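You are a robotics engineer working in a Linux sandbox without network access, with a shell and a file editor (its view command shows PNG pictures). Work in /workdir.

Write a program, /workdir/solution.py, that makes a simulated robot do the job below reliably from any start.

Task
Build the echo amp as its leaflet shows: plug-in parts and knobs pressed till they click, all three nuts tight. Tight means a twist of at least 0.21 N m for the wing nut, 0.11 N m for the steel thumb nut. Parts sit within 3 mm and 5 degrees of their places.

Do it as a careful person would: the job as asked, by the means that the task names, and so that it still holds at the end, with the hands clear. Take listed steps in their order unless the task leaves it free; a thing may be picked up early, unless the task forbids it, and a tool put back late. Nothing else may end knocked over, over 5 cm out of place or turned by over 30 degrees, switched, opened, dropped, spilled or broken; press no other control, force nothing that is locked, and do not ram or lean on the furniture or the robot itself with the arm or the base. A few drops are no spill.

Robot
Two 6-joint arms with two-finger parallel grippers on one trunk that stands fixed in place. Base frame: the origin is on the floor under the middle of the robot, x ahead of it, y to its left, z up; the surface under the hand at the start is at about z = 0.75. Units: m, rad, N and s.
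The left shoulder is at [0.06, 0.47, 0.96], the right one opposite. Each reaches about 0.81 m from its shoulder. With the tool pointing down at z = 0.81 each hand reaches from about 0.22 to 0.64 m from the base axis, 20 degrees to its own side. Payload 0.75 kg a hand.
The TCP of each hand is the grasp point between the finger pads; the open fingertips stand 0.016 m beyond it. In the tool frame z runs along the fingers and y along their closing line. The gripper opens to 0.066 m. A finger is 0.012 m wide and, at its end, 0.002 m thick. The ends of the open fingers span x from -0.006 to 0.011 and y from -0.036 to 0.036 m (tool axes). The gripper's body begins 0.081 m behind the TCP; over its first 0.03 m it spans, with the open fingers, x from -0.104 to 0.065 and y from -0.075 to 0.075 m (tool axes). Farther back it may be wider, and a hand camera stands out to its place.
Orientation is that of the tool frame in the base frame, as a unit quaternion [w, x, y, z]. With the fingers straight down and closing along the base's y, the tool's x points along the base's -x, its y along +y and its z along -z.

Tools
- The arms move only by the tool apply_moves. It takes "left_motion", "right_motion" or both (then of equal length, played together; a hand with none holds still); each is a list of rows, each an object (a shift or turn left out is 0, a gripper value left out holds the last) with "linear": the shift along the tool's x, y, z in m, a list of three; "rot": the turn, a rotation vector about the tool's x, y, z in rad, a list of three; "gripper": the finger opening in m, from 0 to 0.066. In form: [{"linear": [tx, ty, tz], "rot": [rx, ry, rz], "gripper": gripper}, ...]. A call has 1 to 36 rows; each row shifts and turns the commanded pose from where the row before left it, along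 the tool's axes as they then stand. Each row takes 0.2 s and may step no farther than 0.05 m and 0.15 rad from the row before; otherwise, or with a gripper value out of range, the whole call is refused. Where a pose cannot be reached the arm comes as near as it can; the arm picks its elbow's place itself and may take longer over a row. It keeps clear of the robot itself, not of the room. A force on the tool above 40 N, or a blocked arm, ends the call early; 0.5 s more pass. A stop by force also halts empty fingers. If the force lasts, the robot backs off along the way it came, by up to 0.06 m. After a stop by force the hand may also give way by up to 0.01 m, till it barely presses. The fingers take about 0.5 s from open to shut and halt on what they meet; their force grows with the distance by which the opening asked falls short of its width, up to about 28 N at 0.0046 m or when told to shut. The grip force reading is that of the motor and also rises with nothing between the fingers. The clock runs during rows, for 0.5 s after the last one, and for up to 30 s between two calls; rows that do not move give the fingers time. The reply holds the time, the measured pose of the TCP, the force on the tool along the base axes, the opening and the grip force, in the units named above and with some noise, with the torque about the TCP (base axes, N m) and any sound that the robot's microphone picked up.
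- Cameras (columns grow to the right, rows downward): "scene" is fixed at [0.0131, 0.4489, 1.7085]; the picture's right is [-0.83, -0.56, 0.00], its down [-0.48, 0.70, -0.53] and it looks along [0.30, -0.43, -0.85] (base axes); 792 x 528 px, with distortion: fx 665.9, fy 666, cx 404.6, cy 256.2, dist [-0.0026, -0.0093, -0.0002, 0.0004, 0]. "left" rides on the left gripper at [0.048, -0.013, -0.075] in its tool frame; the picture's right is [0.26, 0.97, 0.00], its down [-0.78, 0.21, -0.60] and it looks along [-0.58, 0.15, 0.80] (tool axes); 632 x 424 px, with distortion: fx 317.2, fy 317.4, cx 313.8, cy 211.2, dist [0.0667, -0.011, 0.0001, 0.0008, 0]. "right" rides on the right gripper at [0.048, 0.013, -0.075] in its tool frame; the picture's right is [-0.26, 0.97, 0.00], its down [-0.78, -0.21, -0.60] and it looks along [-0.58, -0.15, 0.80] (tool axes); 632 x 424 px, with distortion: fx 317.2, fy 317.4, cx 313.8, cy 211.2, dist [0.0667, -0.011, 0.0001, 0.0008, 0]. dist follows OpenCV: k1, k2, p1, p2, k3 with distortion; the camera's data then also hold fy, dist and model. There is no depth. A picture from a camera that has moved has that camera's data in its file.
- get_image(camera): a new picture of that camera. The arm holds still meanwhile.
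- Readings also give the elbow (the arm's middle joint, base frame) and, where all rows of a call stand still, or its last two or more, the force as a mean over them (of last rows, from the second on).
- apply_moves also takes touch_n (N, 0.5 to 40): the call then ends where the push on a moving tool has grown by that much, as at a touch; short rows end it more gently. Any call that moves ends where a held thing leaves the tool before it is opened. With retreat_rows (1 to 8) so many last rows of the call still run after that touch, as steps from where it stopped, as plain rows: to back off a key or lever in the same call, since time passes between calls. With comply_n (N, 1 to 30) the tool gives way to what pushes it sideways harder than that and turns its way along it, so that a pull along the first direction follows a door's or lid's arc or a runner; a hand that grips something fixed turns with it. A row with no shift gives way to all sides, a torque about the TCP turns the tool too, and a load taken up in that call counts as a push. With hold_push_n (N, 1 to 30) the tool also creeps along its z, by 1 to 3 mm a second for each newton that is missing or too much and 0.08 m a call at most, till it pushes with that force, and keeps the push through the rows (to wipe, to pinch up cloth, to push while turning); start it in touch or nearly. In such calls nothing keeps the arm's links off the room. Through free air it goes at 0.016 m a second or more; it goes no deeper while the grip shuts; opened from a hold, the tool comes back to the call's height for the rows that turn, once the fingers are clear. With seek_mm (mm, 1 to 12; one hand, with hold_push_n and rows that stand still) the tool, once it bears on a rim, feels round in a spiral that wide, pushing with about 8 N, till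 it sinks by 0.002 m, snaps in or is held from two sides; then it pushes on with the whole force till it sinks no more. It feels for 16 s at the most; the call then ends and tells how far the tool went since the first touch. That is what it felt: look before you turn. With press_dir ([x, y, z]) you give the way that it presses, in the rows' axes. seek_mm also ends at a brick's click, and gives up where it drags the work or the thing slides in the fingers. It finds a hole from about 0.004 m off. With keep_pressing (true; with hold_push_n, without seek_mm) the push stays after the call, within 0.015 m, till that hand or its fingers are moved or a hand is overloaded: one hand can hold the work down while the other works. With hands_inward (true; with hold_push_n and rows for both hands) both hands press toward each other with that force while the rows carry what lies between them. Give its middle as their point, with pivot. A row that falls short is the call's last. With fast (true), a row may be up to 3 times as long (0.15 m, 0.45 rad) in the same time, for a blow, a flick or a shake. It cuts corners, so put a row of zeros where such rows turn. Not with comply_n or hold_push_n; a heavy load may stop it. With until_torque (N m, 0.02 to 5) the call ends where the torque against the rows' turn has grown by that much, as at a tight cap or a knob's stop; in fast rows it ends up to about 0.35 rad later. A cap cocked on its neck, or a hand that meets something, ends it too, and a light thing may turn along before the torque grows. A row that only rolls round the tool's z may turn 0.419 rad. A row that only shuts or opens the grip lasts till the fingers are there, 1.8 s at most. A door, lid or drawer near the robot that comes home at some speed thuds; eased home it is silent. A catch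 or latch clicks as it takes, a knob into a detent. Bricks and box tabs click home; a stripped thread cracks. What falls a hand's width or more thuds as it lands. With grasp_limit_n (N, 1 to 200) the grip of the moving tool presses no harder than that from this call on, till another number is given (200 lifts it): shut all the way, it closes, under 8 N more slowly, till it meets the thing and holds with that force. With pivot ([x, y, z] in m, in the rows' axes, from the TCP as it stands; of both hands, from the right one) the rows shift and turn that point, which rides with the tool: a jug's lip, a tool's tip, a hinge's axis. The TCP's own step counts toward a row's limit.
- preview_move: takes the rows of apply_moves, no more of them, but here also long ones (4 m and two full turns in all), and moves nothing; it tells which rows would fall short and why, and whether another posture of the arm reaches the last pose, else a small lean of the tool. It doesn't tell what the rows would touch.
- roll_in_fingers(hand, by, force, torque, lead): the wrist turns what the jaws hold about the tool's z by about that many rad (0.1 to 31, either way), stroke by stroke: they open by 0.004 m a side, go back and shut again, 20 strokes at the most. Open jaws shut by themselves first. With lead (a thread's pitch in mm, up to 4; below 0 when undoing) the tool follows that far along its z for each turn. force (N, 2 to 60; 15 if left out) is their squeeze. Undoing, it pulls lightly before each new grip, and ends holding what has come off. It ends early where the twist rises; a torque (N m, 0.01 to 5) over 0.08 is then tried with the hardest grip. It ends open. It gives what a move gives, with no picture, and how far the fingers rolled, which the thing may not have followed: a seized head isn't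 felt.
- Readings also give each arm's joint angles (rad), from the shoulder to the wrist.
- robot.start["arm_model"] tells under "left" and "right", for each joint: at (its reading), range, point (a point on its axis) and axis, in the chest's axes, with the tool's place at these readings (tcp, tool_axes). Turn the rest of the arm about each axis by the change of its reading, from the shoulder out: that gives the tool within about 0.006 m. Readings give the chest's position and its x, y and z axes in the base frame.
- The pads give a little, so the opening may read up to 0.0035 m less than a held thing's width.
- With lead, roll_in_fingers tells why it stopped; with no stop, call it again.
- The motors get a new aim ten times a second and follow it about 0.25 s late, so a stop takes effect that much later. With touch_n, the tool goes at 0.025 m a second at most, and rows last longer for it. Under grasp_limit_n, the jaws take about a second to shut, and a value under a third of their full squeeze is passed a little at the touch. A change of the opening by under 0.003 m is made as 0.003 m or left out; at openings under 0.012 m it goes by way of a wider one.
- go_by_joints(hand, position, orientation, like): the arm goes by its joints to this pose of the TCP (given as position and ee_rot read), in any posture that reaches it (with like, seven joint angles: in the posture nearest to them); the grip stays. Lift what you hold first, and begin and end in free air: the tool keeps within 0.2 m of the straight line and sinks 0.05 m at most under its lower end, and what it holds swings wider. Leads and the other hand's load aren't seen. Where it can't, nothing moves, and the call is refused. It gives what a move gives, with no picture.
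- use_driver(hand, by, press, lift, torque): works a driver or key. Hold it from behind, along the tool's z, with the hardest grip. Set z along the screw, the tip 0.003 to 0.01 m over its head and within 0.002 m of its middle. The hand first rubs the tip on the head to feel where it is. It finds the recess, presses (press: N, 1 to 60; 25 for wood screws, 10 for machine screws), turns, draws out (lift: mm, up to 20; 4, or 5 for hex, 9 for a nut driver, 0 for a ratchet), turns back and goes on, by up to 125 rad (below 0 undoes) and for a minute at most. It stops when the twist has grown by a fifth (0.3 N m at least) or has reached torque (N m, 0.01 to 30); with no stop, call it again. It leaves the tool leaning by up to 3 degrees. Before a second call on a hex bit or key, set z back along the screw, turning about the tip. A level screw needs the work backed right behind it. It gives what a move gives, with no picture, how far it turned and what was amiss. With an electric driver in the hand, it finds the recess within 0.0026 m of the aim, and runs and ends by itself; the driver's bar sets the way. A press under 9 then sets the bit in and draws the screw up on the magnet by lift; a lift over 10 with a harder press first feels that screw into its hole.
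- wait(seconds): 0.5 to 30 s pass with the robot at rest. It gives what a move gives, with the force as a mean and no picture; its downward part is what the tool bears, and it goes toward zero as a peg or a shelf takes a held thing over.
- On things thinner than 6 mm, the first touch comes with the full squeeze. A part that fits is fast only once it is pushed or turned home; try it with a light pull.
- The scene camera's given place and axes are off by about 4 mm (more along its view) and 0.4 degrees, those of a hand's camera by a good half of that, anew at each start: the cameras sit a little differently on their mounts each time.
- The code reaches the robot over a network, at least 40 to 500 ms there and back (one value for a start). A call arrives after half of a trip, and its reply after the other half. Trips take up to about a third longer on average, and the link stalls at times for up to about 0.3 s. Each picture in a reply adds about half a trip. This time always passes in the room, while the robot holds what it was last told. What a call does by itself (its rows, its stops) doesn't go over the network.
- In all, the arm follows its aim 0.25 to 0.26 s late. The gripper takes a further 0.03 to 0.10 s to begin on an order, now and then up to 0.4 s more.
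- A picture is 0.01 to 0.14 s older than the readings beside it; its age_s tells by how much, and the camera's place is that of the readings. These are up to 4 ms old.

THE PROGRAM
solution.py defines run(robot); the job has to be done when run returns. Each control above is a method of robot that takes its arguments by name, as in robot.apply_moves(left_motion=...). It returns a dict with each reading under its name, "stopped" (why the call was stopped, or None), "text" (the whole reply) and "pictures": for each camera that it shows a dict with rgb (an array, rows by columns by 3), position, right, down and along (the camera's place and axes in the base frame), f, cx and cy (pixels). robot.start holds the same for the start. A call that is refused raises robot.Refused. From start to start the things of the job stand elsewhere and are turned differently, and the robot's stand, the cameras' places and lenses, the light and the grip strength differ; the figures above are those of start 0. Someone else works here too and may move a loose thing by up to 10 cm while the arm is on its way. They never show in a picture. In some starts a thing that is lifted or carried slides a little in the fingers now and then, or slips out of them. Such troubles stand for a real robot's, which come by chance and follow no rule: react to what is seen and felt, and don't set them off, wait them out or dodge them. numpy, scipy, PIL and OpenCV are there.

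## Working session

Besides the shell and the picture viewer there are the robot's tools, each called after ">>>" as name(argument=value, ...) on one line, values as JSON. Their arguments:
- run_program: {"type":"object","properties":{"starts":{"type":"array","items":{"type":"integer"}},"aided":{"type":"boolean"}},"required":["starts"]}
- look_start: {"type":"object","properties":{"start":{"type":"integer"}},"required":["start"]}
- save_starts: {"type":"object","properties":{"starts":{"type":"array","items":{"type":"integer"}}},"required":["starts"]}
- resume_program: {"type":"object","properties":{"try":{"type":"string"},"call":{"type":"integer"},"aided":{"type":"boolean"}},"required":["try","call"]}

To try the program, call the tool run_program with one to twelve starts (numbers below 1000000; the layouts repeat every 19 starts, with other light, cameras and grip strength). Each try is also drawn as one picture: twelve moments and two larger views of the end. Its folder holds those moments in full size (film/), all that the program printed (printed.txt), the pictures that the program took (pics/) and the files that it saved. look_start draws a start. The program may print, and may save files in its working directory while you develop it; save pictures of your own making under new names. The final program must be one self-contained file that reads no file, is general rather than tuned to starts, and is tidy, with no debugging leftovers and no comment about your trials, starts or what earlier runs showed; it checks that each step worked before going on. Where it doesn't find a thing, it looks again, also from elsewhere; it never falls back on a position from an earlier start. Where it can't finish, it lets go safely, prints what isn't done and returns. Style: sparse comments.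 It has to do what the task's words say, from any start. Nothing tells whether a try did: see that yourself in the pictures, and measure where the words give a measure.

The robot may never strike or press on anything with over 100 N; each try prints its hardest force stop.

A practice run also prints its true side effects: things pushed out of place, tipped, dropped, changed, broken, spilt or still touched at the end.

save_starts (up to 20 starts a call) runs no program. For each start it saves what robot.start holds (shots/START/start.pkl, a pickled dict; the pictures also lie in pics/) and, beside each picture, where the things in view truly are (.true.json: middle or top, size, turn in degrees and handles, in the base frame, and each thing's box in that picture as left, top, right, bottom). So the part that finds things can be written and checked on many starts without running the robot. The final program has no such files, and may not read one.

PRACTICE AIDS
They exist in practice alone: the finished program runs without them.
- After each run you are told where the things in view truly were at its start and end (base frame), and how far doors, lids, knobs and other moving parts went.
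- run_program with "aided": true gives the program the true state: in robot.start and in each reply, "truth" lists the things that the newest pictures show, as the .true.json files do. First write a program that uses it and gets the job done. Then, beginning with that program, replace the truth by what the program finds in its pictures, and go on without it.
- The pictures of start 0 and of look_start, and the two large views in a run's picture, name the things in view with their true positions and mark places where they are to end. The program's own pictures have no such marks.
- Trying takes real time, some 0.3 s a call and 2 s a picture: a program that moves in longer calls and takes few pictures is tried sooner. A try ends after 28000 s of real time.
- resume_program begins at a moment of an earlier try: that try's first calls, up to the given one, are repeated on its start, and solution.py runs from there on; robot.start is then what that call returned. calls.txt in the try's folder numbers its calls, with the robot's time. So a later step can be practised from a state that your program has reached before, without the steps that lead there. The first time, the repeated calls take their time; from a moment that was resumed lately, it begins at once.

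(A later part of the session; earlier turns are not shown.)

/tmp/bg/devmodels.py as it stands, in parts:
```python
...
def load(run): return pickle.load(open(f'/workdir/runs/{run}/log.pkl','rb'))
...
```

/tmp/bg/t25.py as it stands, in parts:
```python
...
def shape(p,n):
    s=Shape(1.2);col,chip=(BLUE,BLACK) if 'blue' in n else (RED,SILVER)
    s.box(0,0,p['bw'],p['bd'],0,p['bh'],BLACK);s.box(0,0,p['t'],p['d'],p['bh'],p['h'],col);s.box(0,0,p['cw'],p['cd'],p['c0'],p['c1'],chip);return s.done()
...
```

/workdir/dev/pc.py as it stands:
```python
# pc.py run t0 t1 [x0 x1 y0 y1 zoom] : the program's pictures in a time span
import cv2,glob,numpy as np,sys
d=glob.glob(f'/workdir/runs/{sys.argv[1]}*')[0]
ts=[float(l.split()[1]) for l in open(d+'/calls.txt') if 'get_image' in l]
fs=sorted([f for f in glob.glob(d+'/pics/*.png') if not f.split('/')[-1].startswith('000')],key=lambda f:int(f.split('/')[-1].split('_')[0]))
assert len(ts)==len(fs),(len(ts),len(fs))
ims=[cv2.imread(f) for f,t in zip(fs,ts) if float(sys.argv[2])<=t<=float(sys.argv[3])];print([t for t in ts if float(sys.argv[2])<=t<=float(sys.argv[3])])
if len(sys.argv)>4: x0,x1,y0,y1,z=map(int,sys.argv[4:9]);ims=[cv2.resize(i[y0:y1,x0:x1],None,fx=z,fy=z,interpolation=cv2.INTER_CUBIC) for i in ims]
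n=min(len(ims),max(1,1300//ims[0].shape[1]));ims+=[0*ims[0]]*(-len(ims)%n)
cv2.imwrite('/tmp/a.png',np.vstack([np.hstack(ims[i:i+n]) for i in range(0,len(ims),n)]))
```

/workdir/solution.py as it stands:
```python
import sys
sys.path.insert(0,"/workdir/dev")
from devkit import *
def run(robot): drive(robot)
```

>>> run_program(starts=[317,318], aided=true)

```text
start 317: the program ran to its end; ended at 3127 s after 1917 calls; force stops 0; side effects: none; picture: runs/078_start317/film.png
truly, at the start (base frame, m): amplifier chassis middle [0.432, -0.029, 0.786], turned -178.0 degrees; ring transformer middle [0.302, 0.287, 0.763], turned 158.0 degrees; clamp disc middle [0.628, 0.172, 0.754], turned 178.0 degrees; main board middle [0.505, -0.315, 0.764], turned -85.0 degrees; tone board middle [0.433, -0.162, 0.772], turned 156.0 degrees; amplifier hood middle [0.473, 0.177, 0.795], turned -90.0 degrees; wing nut middle [0.291, 0.129, 0.757], turned -148.0 degrees; capacitor middle [0.604, -0.393, 0.758], turned 72.0 degrees; capacitor middle [0.355, -0.443, 0.758], turned 174.0 degrees; heat sink middle [0.545, -0.432, 0.757], turned 9.0 degrees; relay middle [0.291, -0.165, 0.758], turned -107.0 degrees; blue player module middle [0.286, -0.259, 0.769], turned -71.0 degrees; red radio module middle [0.301, -0.302, 0.769], turned -71.0 degrees; flat fuse middle [0.306, -0.4, 0.753], turned 68.0 degrees; steel thumb nut middle [0.469, -0.417, 0.755], turned 81.0 degrees; steel thumb nut middle [0.488, -0.551, 0.755], turned -117.0 degrees
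truly, at the end (base frame, m): amplifier chassis middle [0.354, -0.085, 0.786], turned 177.0 degrees; amplifier hood middle [0.354, -0.085, 0.802], turned 177.0 degrees; steel thumb nut middle [0.267, -0.064, 0.816], turned -83.0 degrees; steel thumb nut middle [0.443, -0.073, 0.816], turned 82.0 degrees; amplifier knob middle [0.338, -0.038, 0.821], turned 164.0 degrees; amplifier knob middle [0.3, -0.036, 0.821], turned -67.0 degrees; amplifier knob middle [0.414, -0.041, 0.821], turned 4.0 degrees; amplifier knob middle [0.376, -0.039, 0.821], turned 12.0 degrees; short white lead middle [0.313, -0.635, 0.752]; short white lead middle [0.395, -0.635, 0.752]; module holder middle [0.299, -0.303, 0.754], turned -71.0 degrees; narrow board rest middle [0.433, -0.298, 0.755], turned -90.0 degrees; short white lead middle [0.477, -0.635, 0.752]; wide board rest middle [0.505, -0.315, 0.755], turned -85.0 degrees; narrow white plug middle [0.334, -0.721, 0.753], turned 93.0 degrees; wide white plug middle [0.292, -0.721, 0.754], turned -90.0 degrees
#321 v33 s3 the clamp disc is not in the fingers as it was [check_grip:2042 < lift:2250 < fetch:2261]
undone 0 wall 25 cpu 239

start 318: the program ran to its end; ended at 3171 s after 1928 calls; force stops 0; side effects: none; picture: runs/078_start318/film.png
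truly, at the start (base frame, m): amplifier chassis middle [0.418, 0.112, 0.786], turned 174.0 degrees; ring transformer middle [0.398, 0.256, 0.763], turned 147.0 degrees; clamp disc middle [0.379, 0.435, 0.754], turned -127.0 degrees; main board middle [0.573, -0.077, 0.764], turned -85.0 degrees; tone board middle [0.578, -0.334, 0.772], turned 173.0 degrees; amplifier hood middle [0.53, 0.376, 0.795], turned -93.0 degrees; wing nut middle [0.327, 0.318, 0.757], turned 43.0 degrees; capacitor middle [0.495, -0.197, 0.758], turned -7.0 degrees; capacitor middle [0.334, -0.04, 0.758], turned -130.0 degrees; heat sink middle [0.583, -0.2, 0.757], turned 21.0 degrees; relay middle [0.561, 0.103, 0.758], turned -9.0 degrees; blue player module middle [0.418, -0.043, 0.769], turned -87.0 degrees; red radio module middle [0.42, -0.088, 0.769], turned -87.0 degrees; flat fuse middle [0.455, -0.276, 0.753], turned 99.0 degrees; steel thumb nut middle [0.557, 0.05, 0.755], turned 179.0 degrees; steel thumb nut middle [0.442, -0.338, 0.755], turned 119.0 degrees
truly, at the end (base frame, m): amplifier chassis middle [0.394, 0.094, 0.786], turned 179.0 degrees; amplifier hood middle [0.395, 0.093, 0.802], turned 179.0 degrees; steel thumb nut middle [0.307, 0.11, 0.816], turned 55.0 degrees; steel thumb nut middle [0.483, 0.109, 0.816], turned -3.0 degrees; amplifier knob middle [0.414, 0.139, 0.821], turned 44.0 degrees; amplifier knob middle [0.338, 0.14, 0.821], turned -153.0 degrees; amplifier knob middle [0.376, 0.139, 0.821], turned -11.0 degrees; amplifier knob middle [0.452, 0.139, 0.821], turned -72.0 degrees; wide white plug middle [0.342, -0.522, 0.754], turned -90.0 degrees; short white lead middle [0.363, -0.435, 0.752]; narrow white plug middle [0.384, -0.521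, 0.753], turned 93.0 degrees; wide white plug middle [0.424, -0.522, 0.754], turned -90.0 degrees; short white lead middle [0.445, -0.435, 0.752]; narrow white plug middle [0.466, -0.521, 0.753], turned 93.0 degrees; wide white plug middle [0.506, -0.522, 0.754], turned -90.0 degrees; short white lead middle [0.527, -0.435, 0.752]
#100 v4 s2 stopped in row 5 (left hand): the held thing left the t [call:1052 < follow:1070 < steer:1952 < t]
#633 v58 s7 the fuse is not where it was [lose:1657 < check:2014 < take:2017 < lif]
undone 0 wall 26 cpu 254
```

```bash
cd /workdir; ls runs/077_start318 runs/077_start318/film; ls runs/077_start318/pics | wc -l; ls runs/077_start318/pics | sed -n 1,12p; cat runs/077_start318/pics/$(ls runs/077_start318/pics | grep json | sed -n 10p); grep -v "apply_moves$\|get_image$" runs/077_start318/calls.txt | awk '{print $2,$4}' | tr '\n' ';' | cut -c1-3000
```

```text
runs/077_start318:
calls.txt
film
film.png
pics
printed.txt
solution.py

runs/077_start318/film:
00_0s.png
01_48s.png
02_127s.png
03_207s.png
04_348s.png
05_528s.png
06_726s.png
07_955s.png
08_1214s.png
09_1502s.png
10_1865s.png
11_2236s.png
692
000_left.json
000_left.png
000_right.json
000_right.png
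000_scene.json
000_scene.png
004_left.json
004_left.png
006_left.json
006_left.png
009_left.json
009_left.png
{"position": [0.3371, 0.2342, 1.0179], "right": [-0.246, 0.967, -0.0662], "down": [0.6256, 0.2105, 0.7513], "along": [0.7404, 0.1433, -0.6567], "f": 317.2, "cx": 313.8, "cy": 211.2, "fy": 317.4, "dist": [0.0667, -0.011, 0.0001, 0.0008, 0], "model": "radial", "age_s": 0.13}120.6 wait;121.9 wait;134.9 go_by_joints;136.0 go_by_joints;137.7 go_by_joints;138.8 go_by_joints;139.9 go_by_joints;141.0 go_by_joints;143.8 go_by_joints;144.8 go_by_joints;145.8 go_by_joints;146.9 go_by_joints;147.9 go_by_joints;149.0 go_by_joints;150.1 go_by_joints;153.8 go_by_joints;167.2 go_by_joints;168.3 go_by_joints;169.8 go_by_joints;171.0 go_by_joints;172.1 go_by_joints;173.1 go_by_joints;174.3 go_by_joints;175.4 go_by_joints;178.2 go_by_joints;185.7 go_by_joints;186.8 go_by_joints;188.4 go_by_joints;189.5 go_by_joints;190.6 go_by_joints;191.7 go_by_joints;192.7 go_by_joints;193.8 go_by_joints;194.9 go_by_joints;195.9 go_by_joints;198.1 go_by_joints;211.0 go_by_joints;212.1 go_by_joints;213.7 go_by_joints;214.8 go_by_joints;215.9 go_by_joints;217.0 go_by_joints;219.3 go_by_joints;222.6 wait;223.9 wait;226.3 go_by_joints;348.3 wait;349.6 wait;359.6 go_by_joints;360.6 go_by_joints;362.2 go_by_joints;363.3 go_by_joints;364.5 go_by_joints;365.6 go_by_joints;366.7 go_by_joints;367.8 go_by_joints;370.1 go_by_joints;380.4 go_by_joints;381.5 go_by_joints;383.3 go_by_joints;384.3 go_by_joints;385.4 go_by_joints;386.4 go_by_joints;387.4 go_by_joints;388.4 go_by_joints;390.8 go_by_joints;400.4 go_by_joints;401.5 go_by_joints;403.2 go_by_joints;404.3 go_by_joints;405.4 go_by_joints;406.5 go_by_joints;407.7 go_by_joints;408.8 go_by_joints;411.1 go_by_joints;419.6 go_by_joints;420.7 go_by_joints;422.6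 go_by_joints;423.7 go_by_joints;424.7 go_by_joints;425.8 go_by_joints;427.1 go_by_joints;428.4 go_by_joints;429.8 go_by_joints;431.1 go_by_joints;432.5 go_by_joints;433.8 go_by_joints;435.1 go_by_joints;438.0 go_by_joints;441.3 go_by_joints;442.9 go_by_joints;444.0 go_by_joints;447.1 go_by_joints;448.4 go_by_joints;449.8 go_by_joints;451.1 go_by_joints;452.5 go_by_joints;453.8 go_by_joints;455.2 go_by_joints;457.5 go_by_joints;460.8 go_by_joints;462.4 go_by_joints;463.5 go_by_joints;466.1 go_by_joints;467.4 go_by_joints;468.8 go_by_joints;470.1 go_by_joints;471.4 go_by_joints;472.8 go_by_joints;474.1 go_by_joints;476.4 go_by_joints;479.7 go_by_joints;481.3 go_by_joints;482.4 go_by_joints;485.2 go_by_joints;486.6 go_by_joints;487.9 go_by_joints;489.3 go_by_joints;490.6 go_by_joints;491.9 go_by_joints;493.3 go_by_joints;495.5 go_by_joints;498.9 go_by_joints;500.5 go_by_joints;501.6 go_by_joints;504.1 go_by_joints;505.5 go_by_joints;506.8 go_by_joints;508.2 go_by_joints;509.6 go_by_joints;511.0 go_by_joints;512.3 go_by_joints;514.6 go_by_joints;515.6 go_by_joints;518.9 go_by_joints;520.5 go_by_joints;521.6 go_by_joints;524.2 go_by_joints;525.5 go_by_joints;526.9 go_by_joints;528.2 go_by_joints;529.6 go_by_joints;530.9 go_by_joints;532.3 go_by_joints;534.6 go_by_joints;537.9 go_by_joints;539.5 go_by_joints;540.6 go_by_joints;541.7 go_by_joints;542.8 go_by_joints;545.3 go_by_joints;546.7 go_by_joints;548.0 go_by_joints;549.4 go_by_joints;550.7 go_by_joints;552.0 go_by_joints;553.4 go_by_joints;555.7 go_by_joints;559.0 go_by_joints;560.6 go_by_joints;561.8 go
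```

```bash
cd /workdir; sed -n '/^# -* handling things/,/^# -* the job/p' solution.py
```

```text
(no output)
```

```bash
cd /workdir/dev; python3 - <<'E'
import json,glob
d='/workdir/runs/077_start318'
ts=[float(l.split()[1]) for l in open(d+'/calls.txt') if 'get_image' in l]
fs=sorted([f for f in glob.glob(d+'/pics/*.json') if not f.split('/')[-1].startswith('000')],key=lambda f:int(f.split('/')[-1].split('_')[0]))
for f,t in zip(fs,ts):
    if 780<t<1650:
        j=json.load(open(f)); print(int(t),f.split('/')[-1][:-5].split('_')[1][0],*[int(1000*v) for v in j['position']],end=' | ')
E
```

```text
792 l 410 140 915 | 795 l 409 139 893 | 805 l 409 139 918 | 826 r 580 -103 896 | 829 r 582 -104 869 | 842 r 582 -104 877 | 856 r 346 -220 875 | 863 r 347 -215 888 | 895 r 391 100 908 | 931 r 375 -273 897 | 934 r 374 -272 868 | 942 r 375 -273 876 | 970 l 265 86 1141 | 972 l 225 -9 1020 | 976 l 227 158 1022 | 979 l 224 328 1020 | 981 l 223 486 1022 | 983 l 340 418 1000 | 986 l 339 215 995 | 989 l 338 39 994 | 994 l 460 49 1021 | 997 l 458 167 1026 | 999 l 460 289 1028 | 1007 l 462 418 1025 | 1009 l 461 296 1021 | 1011 l 460 174 1020 | 1020 r 265 -146 1139 | 1022 r 218 -47 1014 | 1025 r 225 -220 1017 | 1027 r 223 -391 1021 | 1030 r 222 -553 1019 | 1032 r 341 -477 998 | 1035 r 340 -279 995 | 1037 r 336 -98 995 | 1042 r 459 -106 1027 | 1044 r 459 -226 1026 | 1046 r 461 -348 1028 | 1053 r 461 -475 1030 | 1055 r 461 -354 1025 | 1057 r 461 -232 1028 | 1119 r 391 100 912 | 1133 r 335 -37 886 | 1136 r 336 -38 861 | 1143 r 335 -39 867 | 1156 r 391 100 897 | 1159 r 391 100 875 | 1173 r 391 102 902 | 1192 r 320 -296 840 | 1203 l 287 120 1139 | 1206 l 244 19 1017 | 1208 l 247 188 1022 | 1211 l 244 360 1023 | 1214 l 245 521 1016 | 1216 l 361 448 999 | 1218 l 357 249 996 | 1221 l 359 66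 997 | 1225 l 498 107 1033 | 1227 l 499 229 1033 | 1230 l 499 349 1034 | 1237 l 455 466 1019 | 1239 l 457 345 1016 | 1241 l 456 225 1015 | 1249 r 284 -69 1140 | 1252 r 239 29 1015 | 1255 r 244 -142 1018 | 1258 r 245 -313 1023 | 1260 r 246 -475 1019 | 1263 r 360 -404 996 | 1265 r 359 -201 994 | 1268 r 356 -20 993 | 1274 r 495 -56 1031 | 1277 r 494 -177 1032 | 1279 r 496 -299 1034 | 1286 r 454 -415 1021 | 1288 r 455 -297 1018 | 1290 r 453 -175 1018 | 1329 r 397 -365 859 | 1336 r 470 -343 878 | 1338 r 473 -341 852 | 1348 r 470 -342 857 | 1353 r 369 -210 863 | 1359 r 371 -209 877 | 1366 r 413 -255 887 | 1369 r 414 -253 860 | 1374 r 414 -256 867 | 1384 r 301 -118 808 | 1390 r 303 -118 818 | 1407 l 333 -68 885 | 1410 l 333 -67 860 | 1415 l 335 -65 864 | 1427 l 323 135 894 | 1429 l 324 136 871 | 1439 l 324 137 899 | 1456 l 597 111 892 | 1459 l 595 110 862 | 1466 l 594 111 866 | 1490 l 336 257 873 | 1496 l 341 255 887 | 1503 l 360 313 886 | 1506 l 360 312 860 | 1513 l 359 314 867 | 1518 l 320 115 891 | 1521 l 322 114 870 | 1532 l 319 112 898 | 1547 r 480 -337 825 | 1555 r 467 -287 819 | 1558 r 465 -288 792 | 1563 r 466 -289 800 | 1575 r 334 -41 880 | 1581 r 334 -41 890 | 1598 l 342 -66 895 | 1601 l 343 -66 865 | 1606 l 342 -65 868 | 1616 l 372 89 892 | 1618 l 371 87 875 | 1628 l 371 88 902 | 
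```

```bash
cd /workdir/dev; grep -v "# DEV$" src/p9_bench.py | sed -n 1,440p
```

```text
# ---------------------------------------------------------------- handling things

# Tool poses, from a point, that show the point at a slant between the open fingers.
PEEKS = np.array([pose(R=DOWN @ about(Y, lean * DEG)) @ pose((back, 0, -height))
                  for lean in LEANS[:9] for back, height in ((55, 50), (70, 85))])


class Bench(World):
    """The arms' skills at the table."""

    def travel(self, arm, goal, opening=None):
        if not self.other(arm).parked:
            self.park(self.other(arm))
        arm.parked = False
        self.steer(arm, goal, opening)

    def park(self, arm):
        side = np.sign(arm.shoulder[Y])
        self.steer(arm, pose((330, side * 480, 980), about(Z, -side * 0.3) @ DOWN))
        arm.parked = True

    def steer(self, arm, goal, opening=None, again=True):
        """Moves over everything to a pose. Near full stretch, friction alone may stop the arm; then it goes on once."""
        cargo = apply(arm.held.local, arm.held.shape.points) if arm.held else np.zeros((0, 3))
        path = route(self.room(), arm, goal, max(arm.gap, opening or 0), cargo)
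        motions = np.diff([arm.exact_joints()] + path, axis=0)
        path = [q + arm.trail(motion) for q, motion in zip(path, motions) if np.abs(motion).max() > 0.004]
        try:
            arm.follow(path + path[-1:])
        except Overloaded:
            if not again or arm.spare_reach(arm.T) > 50:
                raise
            self.steer(arm, goal, opening, False)
        if opening is not None and abs(opening - arm.opening) > 0.5:
            arm.grip(opening)
        arm.lead = np.zeros(6)

    def settle(self, arm, goal, sideways, upward):
        for _ in range(5):
            arm.land(goal)
            miss = apply(arm.T, PINCH) - apply(goal, PINCH)
            if norm(miss[:2]) < sideways and abs(miss[Z]) < upward:
                break

    def top_vote(self, view, thing):
        """Above 0 where the picture shows the top at the end where it is believed to be."""
        T, shape = thing.fit.T, thing.shape
        if not thing.kind.badge:
            return thing.fit.share - view.track(shape, swivelled(T, shape), SET_DOWN, self.bodies([thing])).share
        marked, plain = (view.shades(view.project(apply(T, points))[None])[0].mean(0) for points in thing.kind.badge)
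        silver = shade(SILVER) - shade(shape.colour)
        return (marked - plain) @ silver / (silver @ silver) - 0.24

    def find_top(self, thing):
        """Looks at an end of a lying part to learn which end is its top."""
        tools = shifted(YAWS[:, None] @ PEEKS, thing.middle).reshape(-1, 4, 4)
        room, costs, votes = self.room([thing]), [], []
        for arm in self.arms:
            ways = (tools @ arm.camera.local)[:, :3, 3] - thing.middle
            sight = thing.middle + np.linspace(0.15, 1, 30)[:, None, None] * ways
            hidden = (sight[..., Z] < room.maps[4][room.cells(sight)]).any(0)
            costs.append(grasp_costs(self.room(), arm, raised(tools, -10), 52, 0.1) + 9 * hidden + norm(ways) / 40
                         + 8 * (1 - np.abs(unit(ways) @ thing.T[:3, Z])))
        costs = np.array(costs)
        for _ in range(4):
            a, k = np.unravel_index(costs.argmin(), costs.shape)
            costs[a, norm(tools[:, :3, 3] - tools[k, :3, 3]) < 35] += 3
            arm = self.arms[a]
            self.travel(arm, tools[k], 66)
            if (arm.camera.place - thing.middle) @ thing.T[:3, Z] < 0:
                thing.local, votes = swivelled(thing.local, thing.shape), [-vote for vote in votes]
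            view = self.view(arm)
            if not self.measure(view, arm, thing, NUDGED):
                self.lose(thing, "is not where it was")
            votes.append(self.top_vote(view, thing))
            if abs(sum(votes)) > 0.12:
                break
        if sum(votes) < 0:
            thing.local = swivelled(thing.local, thing.shape)
        thing.top_known = True

    def take(self, arm, thing, grip):
        start, width = thing.middle, grip.width

        def goal():
            return thing.T @ grip.T

        def check(least):
            if not self.measure(self.view(arm), arm, thing, NUDGED, least) or norm(thing.middle - start) > 12:
                self.lose(thing, "is not where it was")

        self.travel(arm, raised(goal(), 42), self.room([thing]).opening(goal(), grip))
        check(0.55)
        arm.land(raised(goal(), 14))
        check(0.42)
        if arm.opening < width + 11 and width < 50:
            self.settle(arm, raised(goal(), 7), 0.8, 1.5)
            arm.sink(arm.place[Z] - goal()[Z, 3])
        else:
            self.settle(arm, goal(), 1.0, 0.8)
        off = twist_between(np.eye(4), inverse(arm.T) @ goal())
        arm.grip(0, grip.gentle)
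        if not max(width - 4.5 if grip.fine < MAKESHIFT else 0, 0.55 * width) < arm.gap < width + 2:
            raise Failed(f"the grip missed the {thing.name}")
        if thing.kind not in self.origins or not (thing.askew or self.on_amp(thing)):
            self.origins[thing.kind] = thing.T
        thing.reset(arm, nudged(np.eye(4), off * (1, 0, 1, 0, 1, 0)) @ inverse(grip.T), IN_HAND)
        arm.held, arm.load, arm.hold, thing.askew = thing, thing.kind.weight, grip, False

    def check_grip(self, arm, at_amp=False):
        """Measures how the held thing lies in the fingers."""
        thing = arm.held
        seen = self.look(arm, thing, SLIPPED, at_amp)
        slid = norm(apply(thing.local @ arm.hold.T, PINCH) - PINCH)
        if not seen or slid > 7 or arm.gap < 0.5 * arm.hold.width:
            raise Failed(f"the {thing.name} is not in the fingers as it was")

    def let_go(self, arm, parent):
        thing, arm.held, arm.load = arm.held, None, 0.0
        thing.attach(parent)
        arm.grip(self.room([thing]).opening(arm.T, arm.hold))
        arm.rise(35)

    def set_down(self, arm, T, checked=True):
        thing = arm.held

        def goal(height):
            return raised(T @ inverse(thing.local), height)

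        self.travel(arm, goal(25))
        if checked:
            self.check_grip(arm)
        arm.land(goal(4))
        arm.sink(thing.place[Z] - T[Z, 3] + (1 if arm.hold.fine < MAKESHIFT else -0.5))
        self.let_go(arm, None)
        thing.reset(None, T, SET_DOWN)
        if not self.look(arm, thing, doubt=NUDGED):
            self.lose(thing, "did not stay as it was set down")

    def refuge(self, arm):
        """Where to put down what the hand carries: a small thing on a bare spot, a large one where it came from."""
        thing, room = arm.held, self.room()
        poses, cramped = self.spots(room, thing, thing.place)
        poses = poses[:, None] @ thing.kind.turns
        costs = grasp_costs(room, arm, poses @ inverse(thing.local), arm.hold.width, 0.3) + cramped[:, None] + tilt_of(poses)
        if thing.shape.radius > 35 or np.isinf(costs).all():
            return self.origins[thing.kind]
        return poses[np.unravel_index(costs.argmin(), costs.shape)]

    def free(self, arm):
        """Puts down what the hand carries, opens it and lifts it clear."""
        thing = arm.held
        for _ in range(2):
            with suppress(Failed):
                arm.pause()
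                if arm.held and not thing.mounted and arm.gap > 1.5:
                    arm.rise(25)
                    self.set_down(arm, self.refuge(arm), checked=False)
        if arm.held and thing.mounted:
            thing.attach(None if thing is self.chassis else self.chassis)
        elif arm.held:
            self.forget(thing)
        arm.held, arm.load = None, 0.0
        with suppress(Stopped):
            arm.grip(min(arm.gap + 10, 66))
            arm.rise(45)

    def drag(self, arm, goal):
        """Pulls what the hand grips along the table till the tool is at the goal."""
        lead = np.zeros(6)
        for _ in range(10):
            way = twist_between(arm.T, goal)
            if norm(way[:2]) < 5:
                break
            q = arm.joints(nudged(arm.T, way * min(1, 20 / norm(way[:2]))))
            arm.go(q + lead)
            lead = np.clip(lead + 0.6 * (q - arm.exact_joints()), -0.1, 0.1)
        arm.go(arm.exact_joints())

    def haul(self, chassis, goal):
        """Slides the chassis over the table."""
        costs = self.costs(self.room([chassis]), CHASSIS, [chassis.T, goal], 0.3).sum(0)[..., 0]
        a, g = np.unravel_index(costs.argmin(), costs.shape)
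        if np.isinf(costs.min()):
            raise Failed("the chassis is out of reach")
        arm = self.arms[a]
        self.take(arm, chassis, CHASSIS.grips[g])
        for _ in range(8):
            chassis.loosen(NUDGED / 4 + IN_HAND / 4)
            way = twist_between(chassis.T, goal) if self.look(arm, chassis, doubt=NUDGED) else np.zeros(6)
            if norm(way[:2]) < 7:
                break
            self.drag(arm, nudged(chassis.T, way * min(1, 45 / norm(way[:2]))) @ inverse(chassis.local))
        self.let_go(arm, None)
        chassis.reset(None, CHASSIS.resting(chassis.T), HAULED)
        if not self.look(arm, chassis, doubt=NUDGED):
            raise Failed("the chassis is not where it was left")

    def spots(self, room, thing, goal):
        """Poses in which to set a thing down, for either arm and between the two, and how cramped they are."""
        if thing.kind is HOOD and self.on_amp(thing):
            return self.origins[HOOD][None], np.zeros(1)
        grid = np.array([(x, y, TABLE_Z) for x in range(290, 640, 10) for y in range(-520, 530, 10)])
        sole, large = thing.shape.footprint(0, 10), thing.shape.radius > 50
        free = np.max([room.free_radius(grid[:, None] + apply(T, sole)).min(1) for T in YAWS[:12]], 0)
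        far = np.array([norm(grid[:, :2] - arm.shoulder[:2]) for arm in self.arms])
        detour = norm(grid - thing.place) + norm(grid - goal)
        merits = [np.minimum(free, 90) - 0.5 * np.maximum(np.abs(d - 420) - 50, 0) - 0.05 * detour for d in far]
        merits += [np.minimum(free, 40) - 0.5 * np.maximum(far[k], 650) - np.maximum(far[1 - k], 560) for k in (0, 1)]
        merits += [np.minimum(free, 55) - np.maximum(far.max(0), 570)]
        chosen, left = [], free > 12
        for merit in merits * (4 if large else 2):
            if left.any():
                chosen.append(np.where(left, merit, -np.inf).argmax())
                left &= norm(grid - grid[chosen[-1]]) > 25
        kind, tilt = thing.kind, tilt_of(thing.T)
        rests = [rest for rest in kind.rests if tilt_of(rest) < 2.5] if kind.lies or tilt > 1 else kind.rests[:1]
        poses = kind.poses(rests + [kind.flip] * int(tilt > 2.5) + kind.teeters * int(tilt > 1))
        poses = shifted(poses, grid[chosen, None]).reshape(-1, 4, 4)
        free = room.free_radius(placed(poses, sole if thing.kind is HOOD else thing.shape.points)).min(1)
        return poses[free > 10], np.maximum(50 - free[free > 10], 0) / 20

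    def costs(self, room, kind, poses, lean_cost, askew=False):
        """Grasp costs by pose, arm, grip and symmetric turn of the part."""
        tools = np.reshape(poses, (-1, 1, 1, 4, 4)) @ kind.turns @ kind.tools[:, None]
        costs = [grasp_costs(room, arm, tools, kind.widths[:, None], lean_cost, askew) for arm in self.arms]
        grazes = (kind is TONE) * (kind.fines < MAKESHIFT)[:, None] * (tilt_of(np.reshape(poses, (-1, 1, 1, 1, 4, 4))) > 1)
        return np.stack(costs, 1) + kind.fines[:, None] + 25 * grazes

    def plan(self, thing, site, without=()):
        """The arm and grip to take a thing with and where to set it down first, if any. With no site, it is put aside."""
        kind, room, toll = thing.kind, self.room([thing, *without]), REGRASP * (1 + thing.regrasps / 2)
        here = self.costs(room, kind, thing.T, 0.3, thing.askew)[0]
        here = here if np.isfinite(here).any() else self.costs(room, kind, thing.T, 0.3, True)[0]
        direct = np.full(here.shape[:2], np.inf)
        if site:
            direct = self.costs(room, kind, site.T, 1e3 if site.torque else 2.0)[0].min(-1)
            direct[:, kind.fines >= MAKESHIFT] = np.inf
        onward = direct
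        if (here.min(-1) + direct).min() > toll:
            poses, cramped = self.spots(room, thing, site.T[:3, 3] if site else thing.place)
            there = self.costs(room, kind, poses, 0.3) + cramped[:, None, None, None] / 2
            detour = norm(poses[:, :3, 3] - thing.place) / 400
            for _ in range(4):
                beyond = (there.min(-1) + onward).min((1, 2)) if site else detour
                through = there + toll + beyond[:, None, None, None]
                onward = np.minimum(direct, through.min((0, 3), initial=np.inf))
        total = here + onward[..., None]
        a, g, turn_index = np.unravel_index(total.argmin(), total.shape)
        if total.min() > 100:
            return None
        stop = None
        if direct[a, g] > onward[a, g]:
            k, other_turn = np.unravel_index(through[:, a, g].argmin(), through[:, a, g].shape)
            stop = poses[k] @ kind.turns[other_turn]
        return self.arms[a], g, kind.turns[turn_index], stop

    def ease(self, thing, without=(), ghosts=()):
        """The cost of the best grip on a thing where it lies, as if other things were gone or were there."""
        room = Room(self.ground, self.bodies([thing, *without]) + list(ghosts))
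        return self.costs(room, thing.kind, thing.T, 0.3, thing.askew).min()

    def clear_away(self, things, areas, waiting=()):
        """Puts things aside, off the areas that these sets of points span."""
        ground = self.ground.copy()
        for area in areas:
            Room.stamp(self.ground, area * (1, 1, 0) + (TABLE_Z + 0.5) * UP)
        try:
            for thing in things:
                self.lift(thing, None, waiting)
        finally:
            self.ground = ground

    def make_way(self, hood, T, waiting=()):
        """Puts aside the loose things that the hood would put out of reach at T."""
        near = [thing for thing in self.loose() if thing not in (hood, *waiting) and norm(thing.place - T[:3, 3]) < 220]
        near = [thing for thing in near if self.ease(thing, [hood], [(hood.shape, T)]) > 5 and not thing.perched]
        self.clear_away([thing for thing in near if not waiting or self.plan(thing, None)],
                        [apply(T, hood.shape.footprint(30))], waiting)

    def unblock(self, thing, site, waiting):
        """Moves the loose things that keep the hand from a thing, or that lie where it has to be set down."""
        others = [other for other in self.loose() if other not in (thing, *waiting) and not other.perched]
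        small = [other for other in others if other.kind is not HOOD]
        way = self.plan(thing, site, small) or self.plan(thing, site, others)
        if not way:
            return
        _, g, turned, stop = way
        hand = apply(thing.T @ turned @ thing.kind.tools[g], np.r_[BODY_POINTS, SHANK_POINTS * (1, 2, 1), SHANK_POINTS * (1, -2, 1)])
        areas = [np.r_[hand[hand[:, Z] < TABLE_Z + 100], thing.middle + 50 * YAWS[:, :3, X]]]
        areas += [] if stop is None else [apply(stop, thing.shape.footprint(20 if thing.kind is HOOD else 40))]
        taken = np.zeros(Room.SIZE, np.float32)
        for area in areas:
            Room.stamp(taken, area)
        for other in sorted(others, key=lambda other: (other.kind is HOOD, norm(other.place - thing.place))):
            if taken[Room.cells(apply(other.T, other.shape.points))].any():
                self.clear_away([other], areas, (thing, *waiting))
                if self.plan(thing, site):
                    return

    def lift(self, thing, site, waiting=()):
        """Picks a thing up and, if it needs another grip, sets it down. Returns the arm that still holds it."""
        if not self.plan(thing, site):
            self.unblock(thing, site, waiting)
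        if not thing.top_known and 1 < tilt_of(thing.T) < 2.5:
            self.find_top(thing)
        way = self.plan(thing, site)
        if way and thing.kind is HOOD and way[-1] is not None and not self.on_amp(thing):
            self.make_way(thing, way[-1], (thing, *waiting))
            way = self.plan(thing, site)
        if not way:
            raise Failed(f"no way to bring the {thing.name} to its place")
        arm, g, turned, stop = way
        thing.local, grip = thing.local @ turned, thing.kind.grips[g]
        if stop is None and thing.shape.radius > 50:
            self.travel(arm, raised(site.T @ grip.T, 45), 66)
            if not self.bearings(self.view(arm), arm):
                raise Failed("the amp is not where it was")
        self.take(arm, thing, grip)
        arm.rise(20)
        self.check_grip(arm)
        if stop is None:
            return arm
        self.set_down(arm, stop)
        thing.regrasps += 1
        return None

    def fetch(self, thing, site):
        """Gets the thing into a hand that can bring it to its site. Returns that arm."""
        for _ in range(7):
            hides_amp = thing.kind is HOOD and self.on_amp(thing)
            arm = self.lift(thing, None if hides_amp else site)
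            if arm:
                return arm
        raise Failed(f"the {thing.name} could not be regrasped")

    def enter(self, arm, site):
        """Lines the held part up over its site and lowers it in, feeling around if it does not go."""
        thing = arm.held
        tools = site.T @ site.kind.turns @ inverse(thing.local)
        joints, spare = joints_for(shifted(tools, -arm.shoulder))
        awkward = np.minimum(grasp_costs(self.room(), arm, tools, arm.hold.width, 1.0), 50) + np.maximum(14 - spare, 0)
        site.local = site.local @ site.kind.turns[(awkward + 0.1 * np.abs(joints[:, 5] + 1.5 * (site.torque > 0))).argmin()]

        def goal(height, side=0):
            return shifted(site.T @ inverse(thing.local), side + (site.entry + height) * UP)

        def sunk():
            return site.entry - site.miss(thing)[1]

        for height in (60 if thing.kind is HOOD else 25, 70):
            self.travel(arm, goal(height))
            self.check_grip(arm, True)
            if self.amp_seen or thing.shape.radius > 50:
                break
        else:
            raise Failed("the amp is not where it was")
        bias = np.zeros(3)
        for attempt in range(10):
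            side = 0.45 * np.sqrt(max(attempt - 1, 0)) * about(Z, 2.4 * attempt)[:, X]
            for landing in range(5):
                arm.land(goal(3, side + bias))
                if not landing:
                    self.check_grip(arm, True)
                off = apply(thing.T, site.keys) - apply(goal(3, side + bias) @ thing.local, site.keys)
                if norm(off[:, :2]).max() < site.play * (1 + landing / 5):
                    break
            if norm(off[:, :2]).max() > 4 or site.torque and tilt_of(arm.T) < np.pi - 10 * DEG:
                raise Failed(f"the {thing.name} cannot be lined up")
            arm.sink(4.5 - sunk())
            caught = sunk() < 2.2
            for depth in (-np.inf, 0.8):
                if depth < sunk() < 2.2:
                    arm.go(arm.aim + arm.lean_on(-3 * UP, thing.place))
            if caught and sunk() > 2.2:
                arm.pause()
                if "snap" not in arm.heard:
                    self.check_grip(arm, True)
            if sunk() < 0.8:
                bias = np.clip(bias + 0.5 * (site.T[:3, 3] + side - thing.place) * (1, 1, 0), -2, 2)
            elif sunk() < 2.2 and site.clicks and attempt > 1 and thing.kind is not KNOB:
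                self.press(arm, thing.place, (7, 10, 13))
            if sunk() > 2.2 or "snap" in arm.heard:
                return
        raise Failed(f"the {thing.name} does not go in")

    def press(self, arm, point, forces):
        """Bears down harder and harder till a part is heard to click or something gives."""
        q, level = arm.aim, arm.place[Z]
        with suppress(Stopped):
            for force in forces:
                if "snap" in arm.heard or arm.place[Z] < level - 2.5:
                    break
                arm.go(q + arm.lean_on(-force * UP, point))

    def insert(self, thing, site):
        """Brings a part to its site. A nut is left in the fingers, on the start of its thread."""
        arm = self.fetch(thing, site)
        site.arm, arm.heard, gap = arm, "", arm.gap
        self.enter(arm, site)
        if site.torque:
            arm.sink(site.miss(thing)[1] - 4)
            return site.adopt(thing, 5, THREADED)
        if "snap" not in arm.heard:
            arm.sink(site.miss(thing)[1] + 0.5)
            self.press(arm, thing.place, (7, 10, 13, 16) if site.clicks else (3,))
        arm.relax()  # Before any picture, as a click is not heard while one is taken.
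        if site.clicks and "snap" not in arm.heard:
            self.check_grip(arm, True)
            if abs(arm.gap - gap) > 1.5 or site.miss(thing)[0] > 4:
                raise Failed(f"the {thing.name} has slipped off its socket")
        if not site.clicks and site.miss(thing)[1] > 4:
            raise Failed(f"the {thing.name} does not go down to its seat")
        site.part, thing.mounted = thing, True
        site.done = site.clicks and "snap" in arm.heard
        self.chassis.loosen(JOLTED * (1 + site.miss(thing)[0] ** 2))
        self.let_go(arm, site.base)
        site.adopt(thing, 0, SEATED)
        seen = self.look(arm, thing, SLIPPED, True)
        sideways, height = site.miss(thing)
        site.done = "snap" in arm.heard if site.clicks else seen and sideways < 3 and height < 2

    def push_home(self, site):
        """Presses on the top of a part that stands in its socket, with the fingertips."""
        thing, kind = site.part, site.kind
        top = thing.shape.high[Z] * UP
        lengthwise = (kind.widths == kind.widths[kind.fines == 0].max()) & (tilt_of(kind.tools) > 2)
        grips = (kind.turns[:, None] @ kind.tools[lengthwise]).reshape(-1, 4, 4)
        grips = shifted(grips, top - (grips @ (PINCH[X], 0, TIP, 1))[:, :3])
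        room, tools = self.room([thing]), thing.T @ grips
        costs = np.array([grasp_costs(room, arm, tools, -3, 2.0) + 0.01 * norm((tools - arm.T)[:, :3, Y]) + arm.parked
                          for arm in self.arms])
        a, g = np.unravel_index(costs.argmin(), costs.shape)
        arm, grip = self.arms[a], grips[g]
        self.travel(arm, raised(thing.T @ grip, 25), 0 if kind.shape.high[:2].max() < 11 else 12)
        if not self.look(arm, thing, SLIPPED, True) or site.miss(thing)[0] > 4:
            site.disown()
            raise Failed(f"the {thing.name} is not in its socket")
        self.settle(arm, raised(thing.T @ grip, 4), 1.2, 2)
        arm.heard = ""
```

```bash
cd /workdir/dev; python3 pc.py 077_start318 1325 1400; python3 -c "
import cv2; a=cv2.imread('/tmp/a.png'); print(a.shape); h=a.shape[0]//424
import numpy as np
t=[a[r*424:(r+1)*424,c*632:(c+1)*632] for r in range(h) for c in range(2)]
t=[cv2.resize(i,None,fx=.68,fy=.68,interpolation=cv2.INTER_AREA) for i in t]; t+=[0*t[0]]*(-len(t)%3)
cv2.imwrite('/tmp/b.png',np.vstack([np.hstack(t[i:i+3]) for i in range(0,len(t),3)]))"
cat > pm.py <<'E'
import cv2,glob,numpy as np,sys
d=glob.glob(f'/workdir/runs/{sys.argv[1]}*')[0]
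ts=[float(l.split()[1]) for l in open(d+'/calls.txt') if 'get_image' in l]
fs=sorted([f for f in glob.glob(d+'/pics/*.png') if not f.split('/')[-1].startswith('000')],key=lambda f:int(f.split('/')[-1].split('_')[0]))
t=[]
for f,s in zip(fs,ts):
    if float(sys.argv[3])<=s<=float(sys.argv[4]):
        i=cv2.resize(cv2.imread(f),(430,288),interpolation=cv2.INTER_AREA); cv2.putText(i,'%d %s'%(s,f.split('_')[-1][0]),(3,14),0,.5,(0,255,255),1); t.append(i)
t+=[0*t[0]]*(-len(t)%3)
cv2.imwrite(sys.argv[2],np.vstack([np.hstack(t[i:i+3]) for i in range(0,len(t),3)]))
E
python3 pm.py 077_start318 /tmp/b.png 1325 1400; python3 pm.py 077_start318 /tmp/c.png 1540 1630
```

```text
[1329.8, 1336.0, 1338.7, 1348.0, 1353.4, 1359.5, 1366.4, 1369.0, 1374.0, 1384.5, 1390.7]
(2544, 1264, 3)
```

View /tmp/b.png

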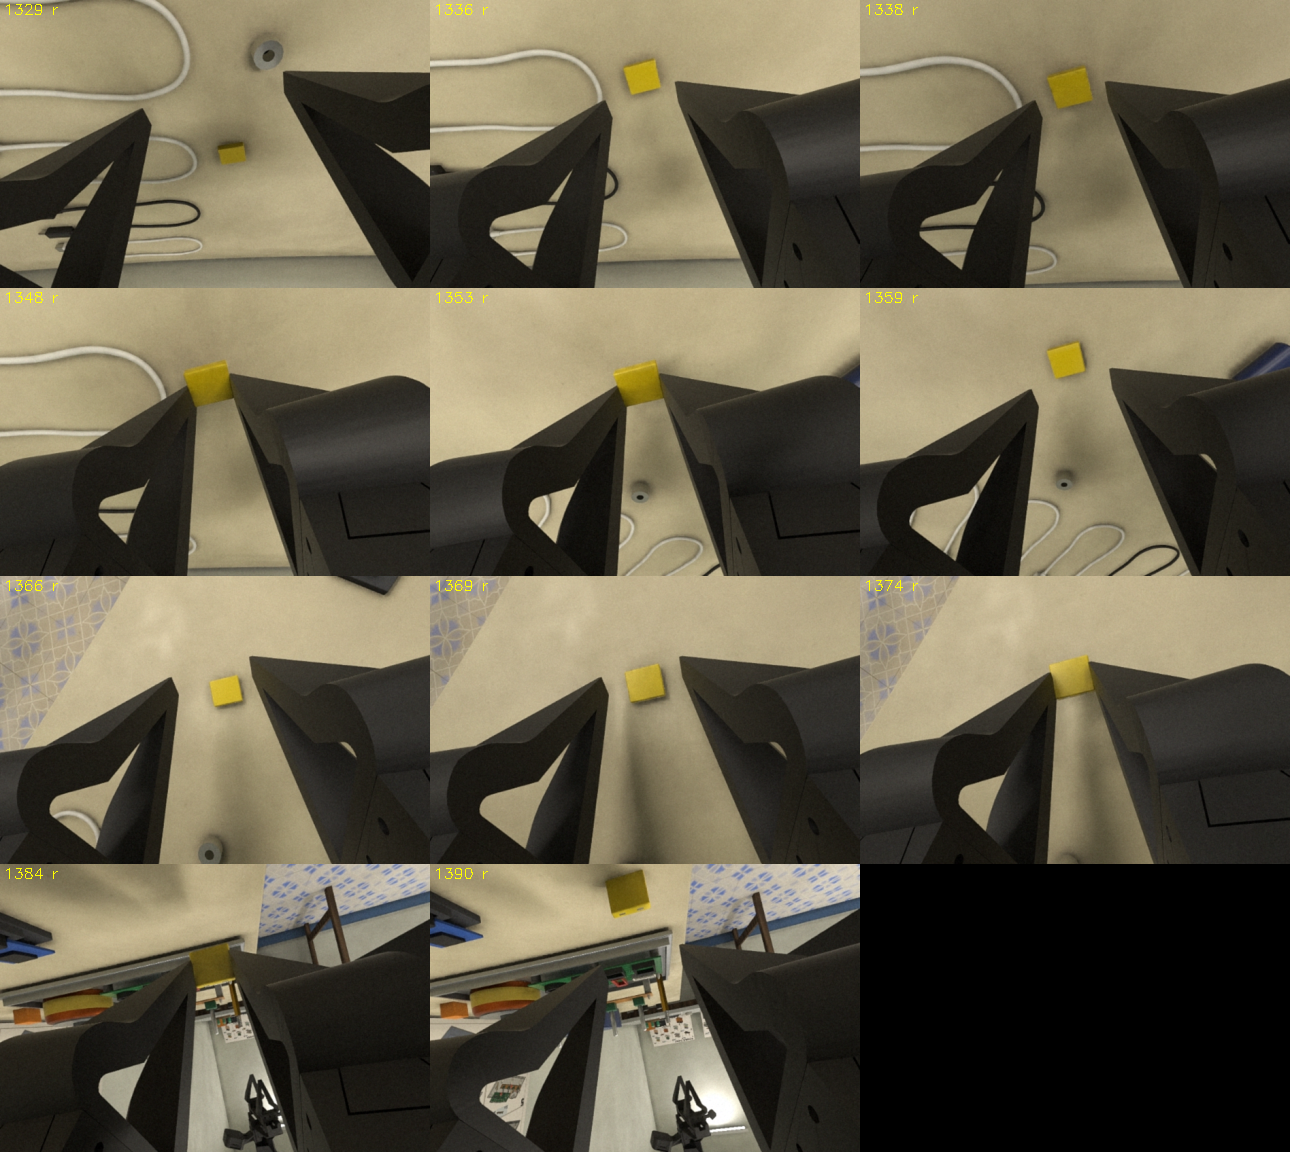

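View /tmp/c.png

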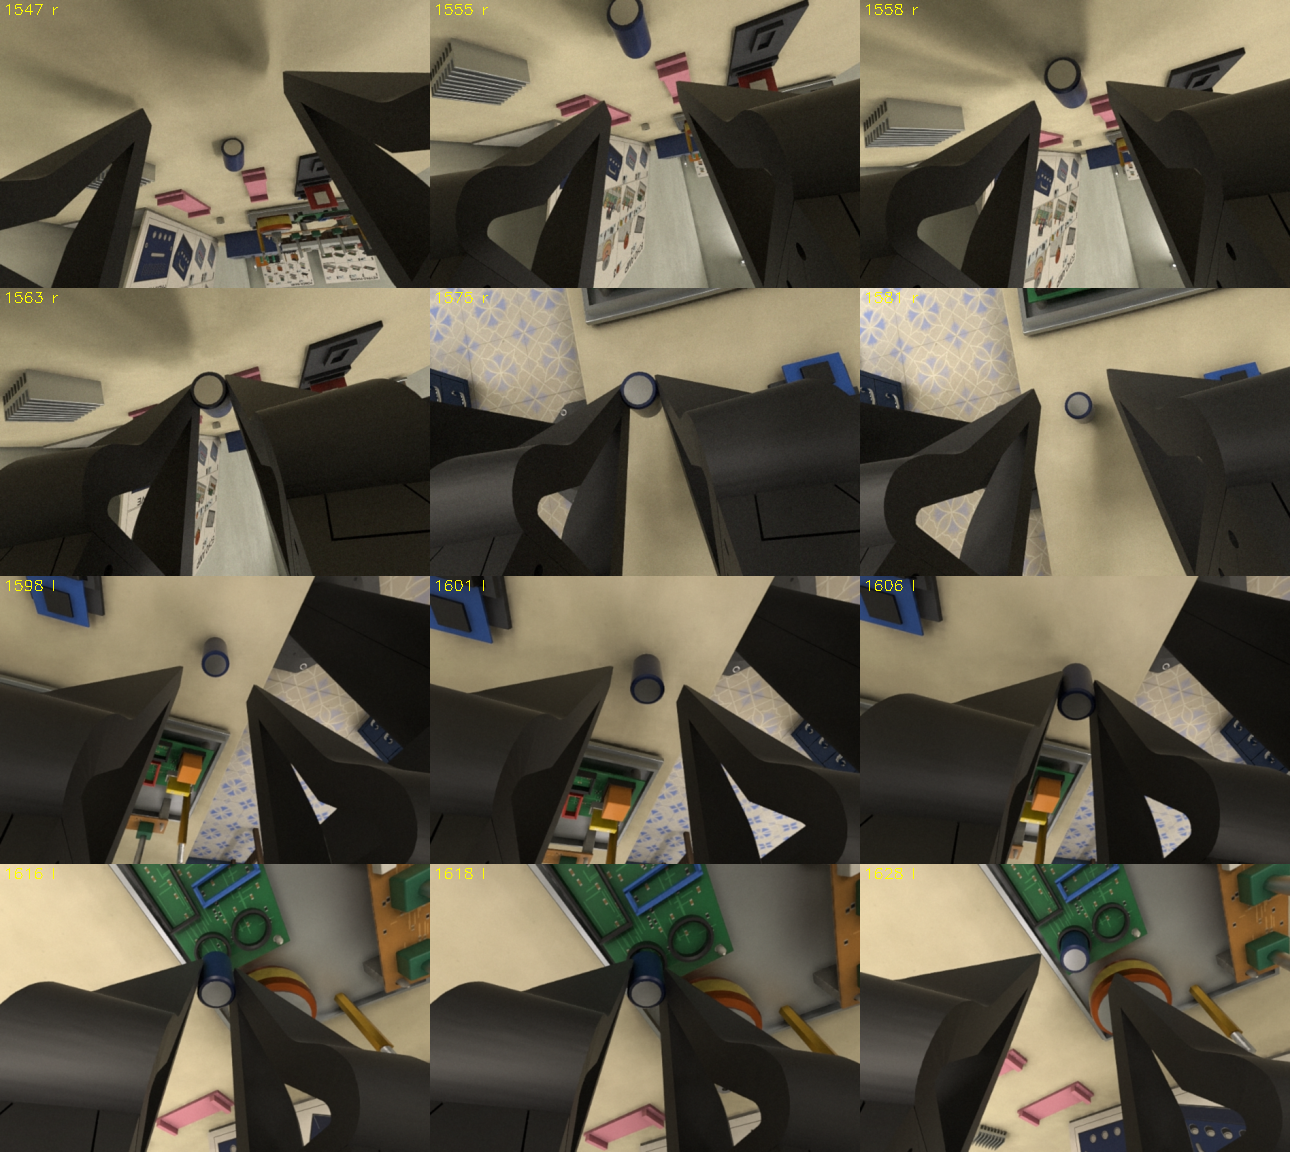

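```bash
cd /workdir/dev; python3 pm.py 077_start318 /tmp/b.png 820 975;  python3 pm.py 077_start318 /tmp/c.png 1019 1160; awk '$2>925 && $2<972' ../runs/077_start318/calls.txt | tr '\n' ';'
```

```text
547 927.7 s apply_moves;548 929.9 s apply_moves;549 931.1 s apply_moves;550 931.4 s get_image;551 932.8 s go_by_joints;552 933.9 s go_by_joints;553 934.2 s get_image;554 935.5 s go_by_joints;555 936.6 s go_by_joints;556 937.6 s go_by_joints;557 938.7 s go_by_joints;558 939.8 s go_by_joints;559 941.0 s apply_moves;560 942.1 s go_by_joints;561 942.4 s get_image;562 950.9 s apply_moves;563 954.9 s apply_moves;564 956.2 s wait;565 957.5 s wait;566 958.8 s apply_moves;567 959.9 s go_by_joints;568 961.0 s go_by_joints;569 964.6 s apply_moves;570 968.5 s apply_moves;571 969.7 s apply_moves;572 970.0 s get_image;
```

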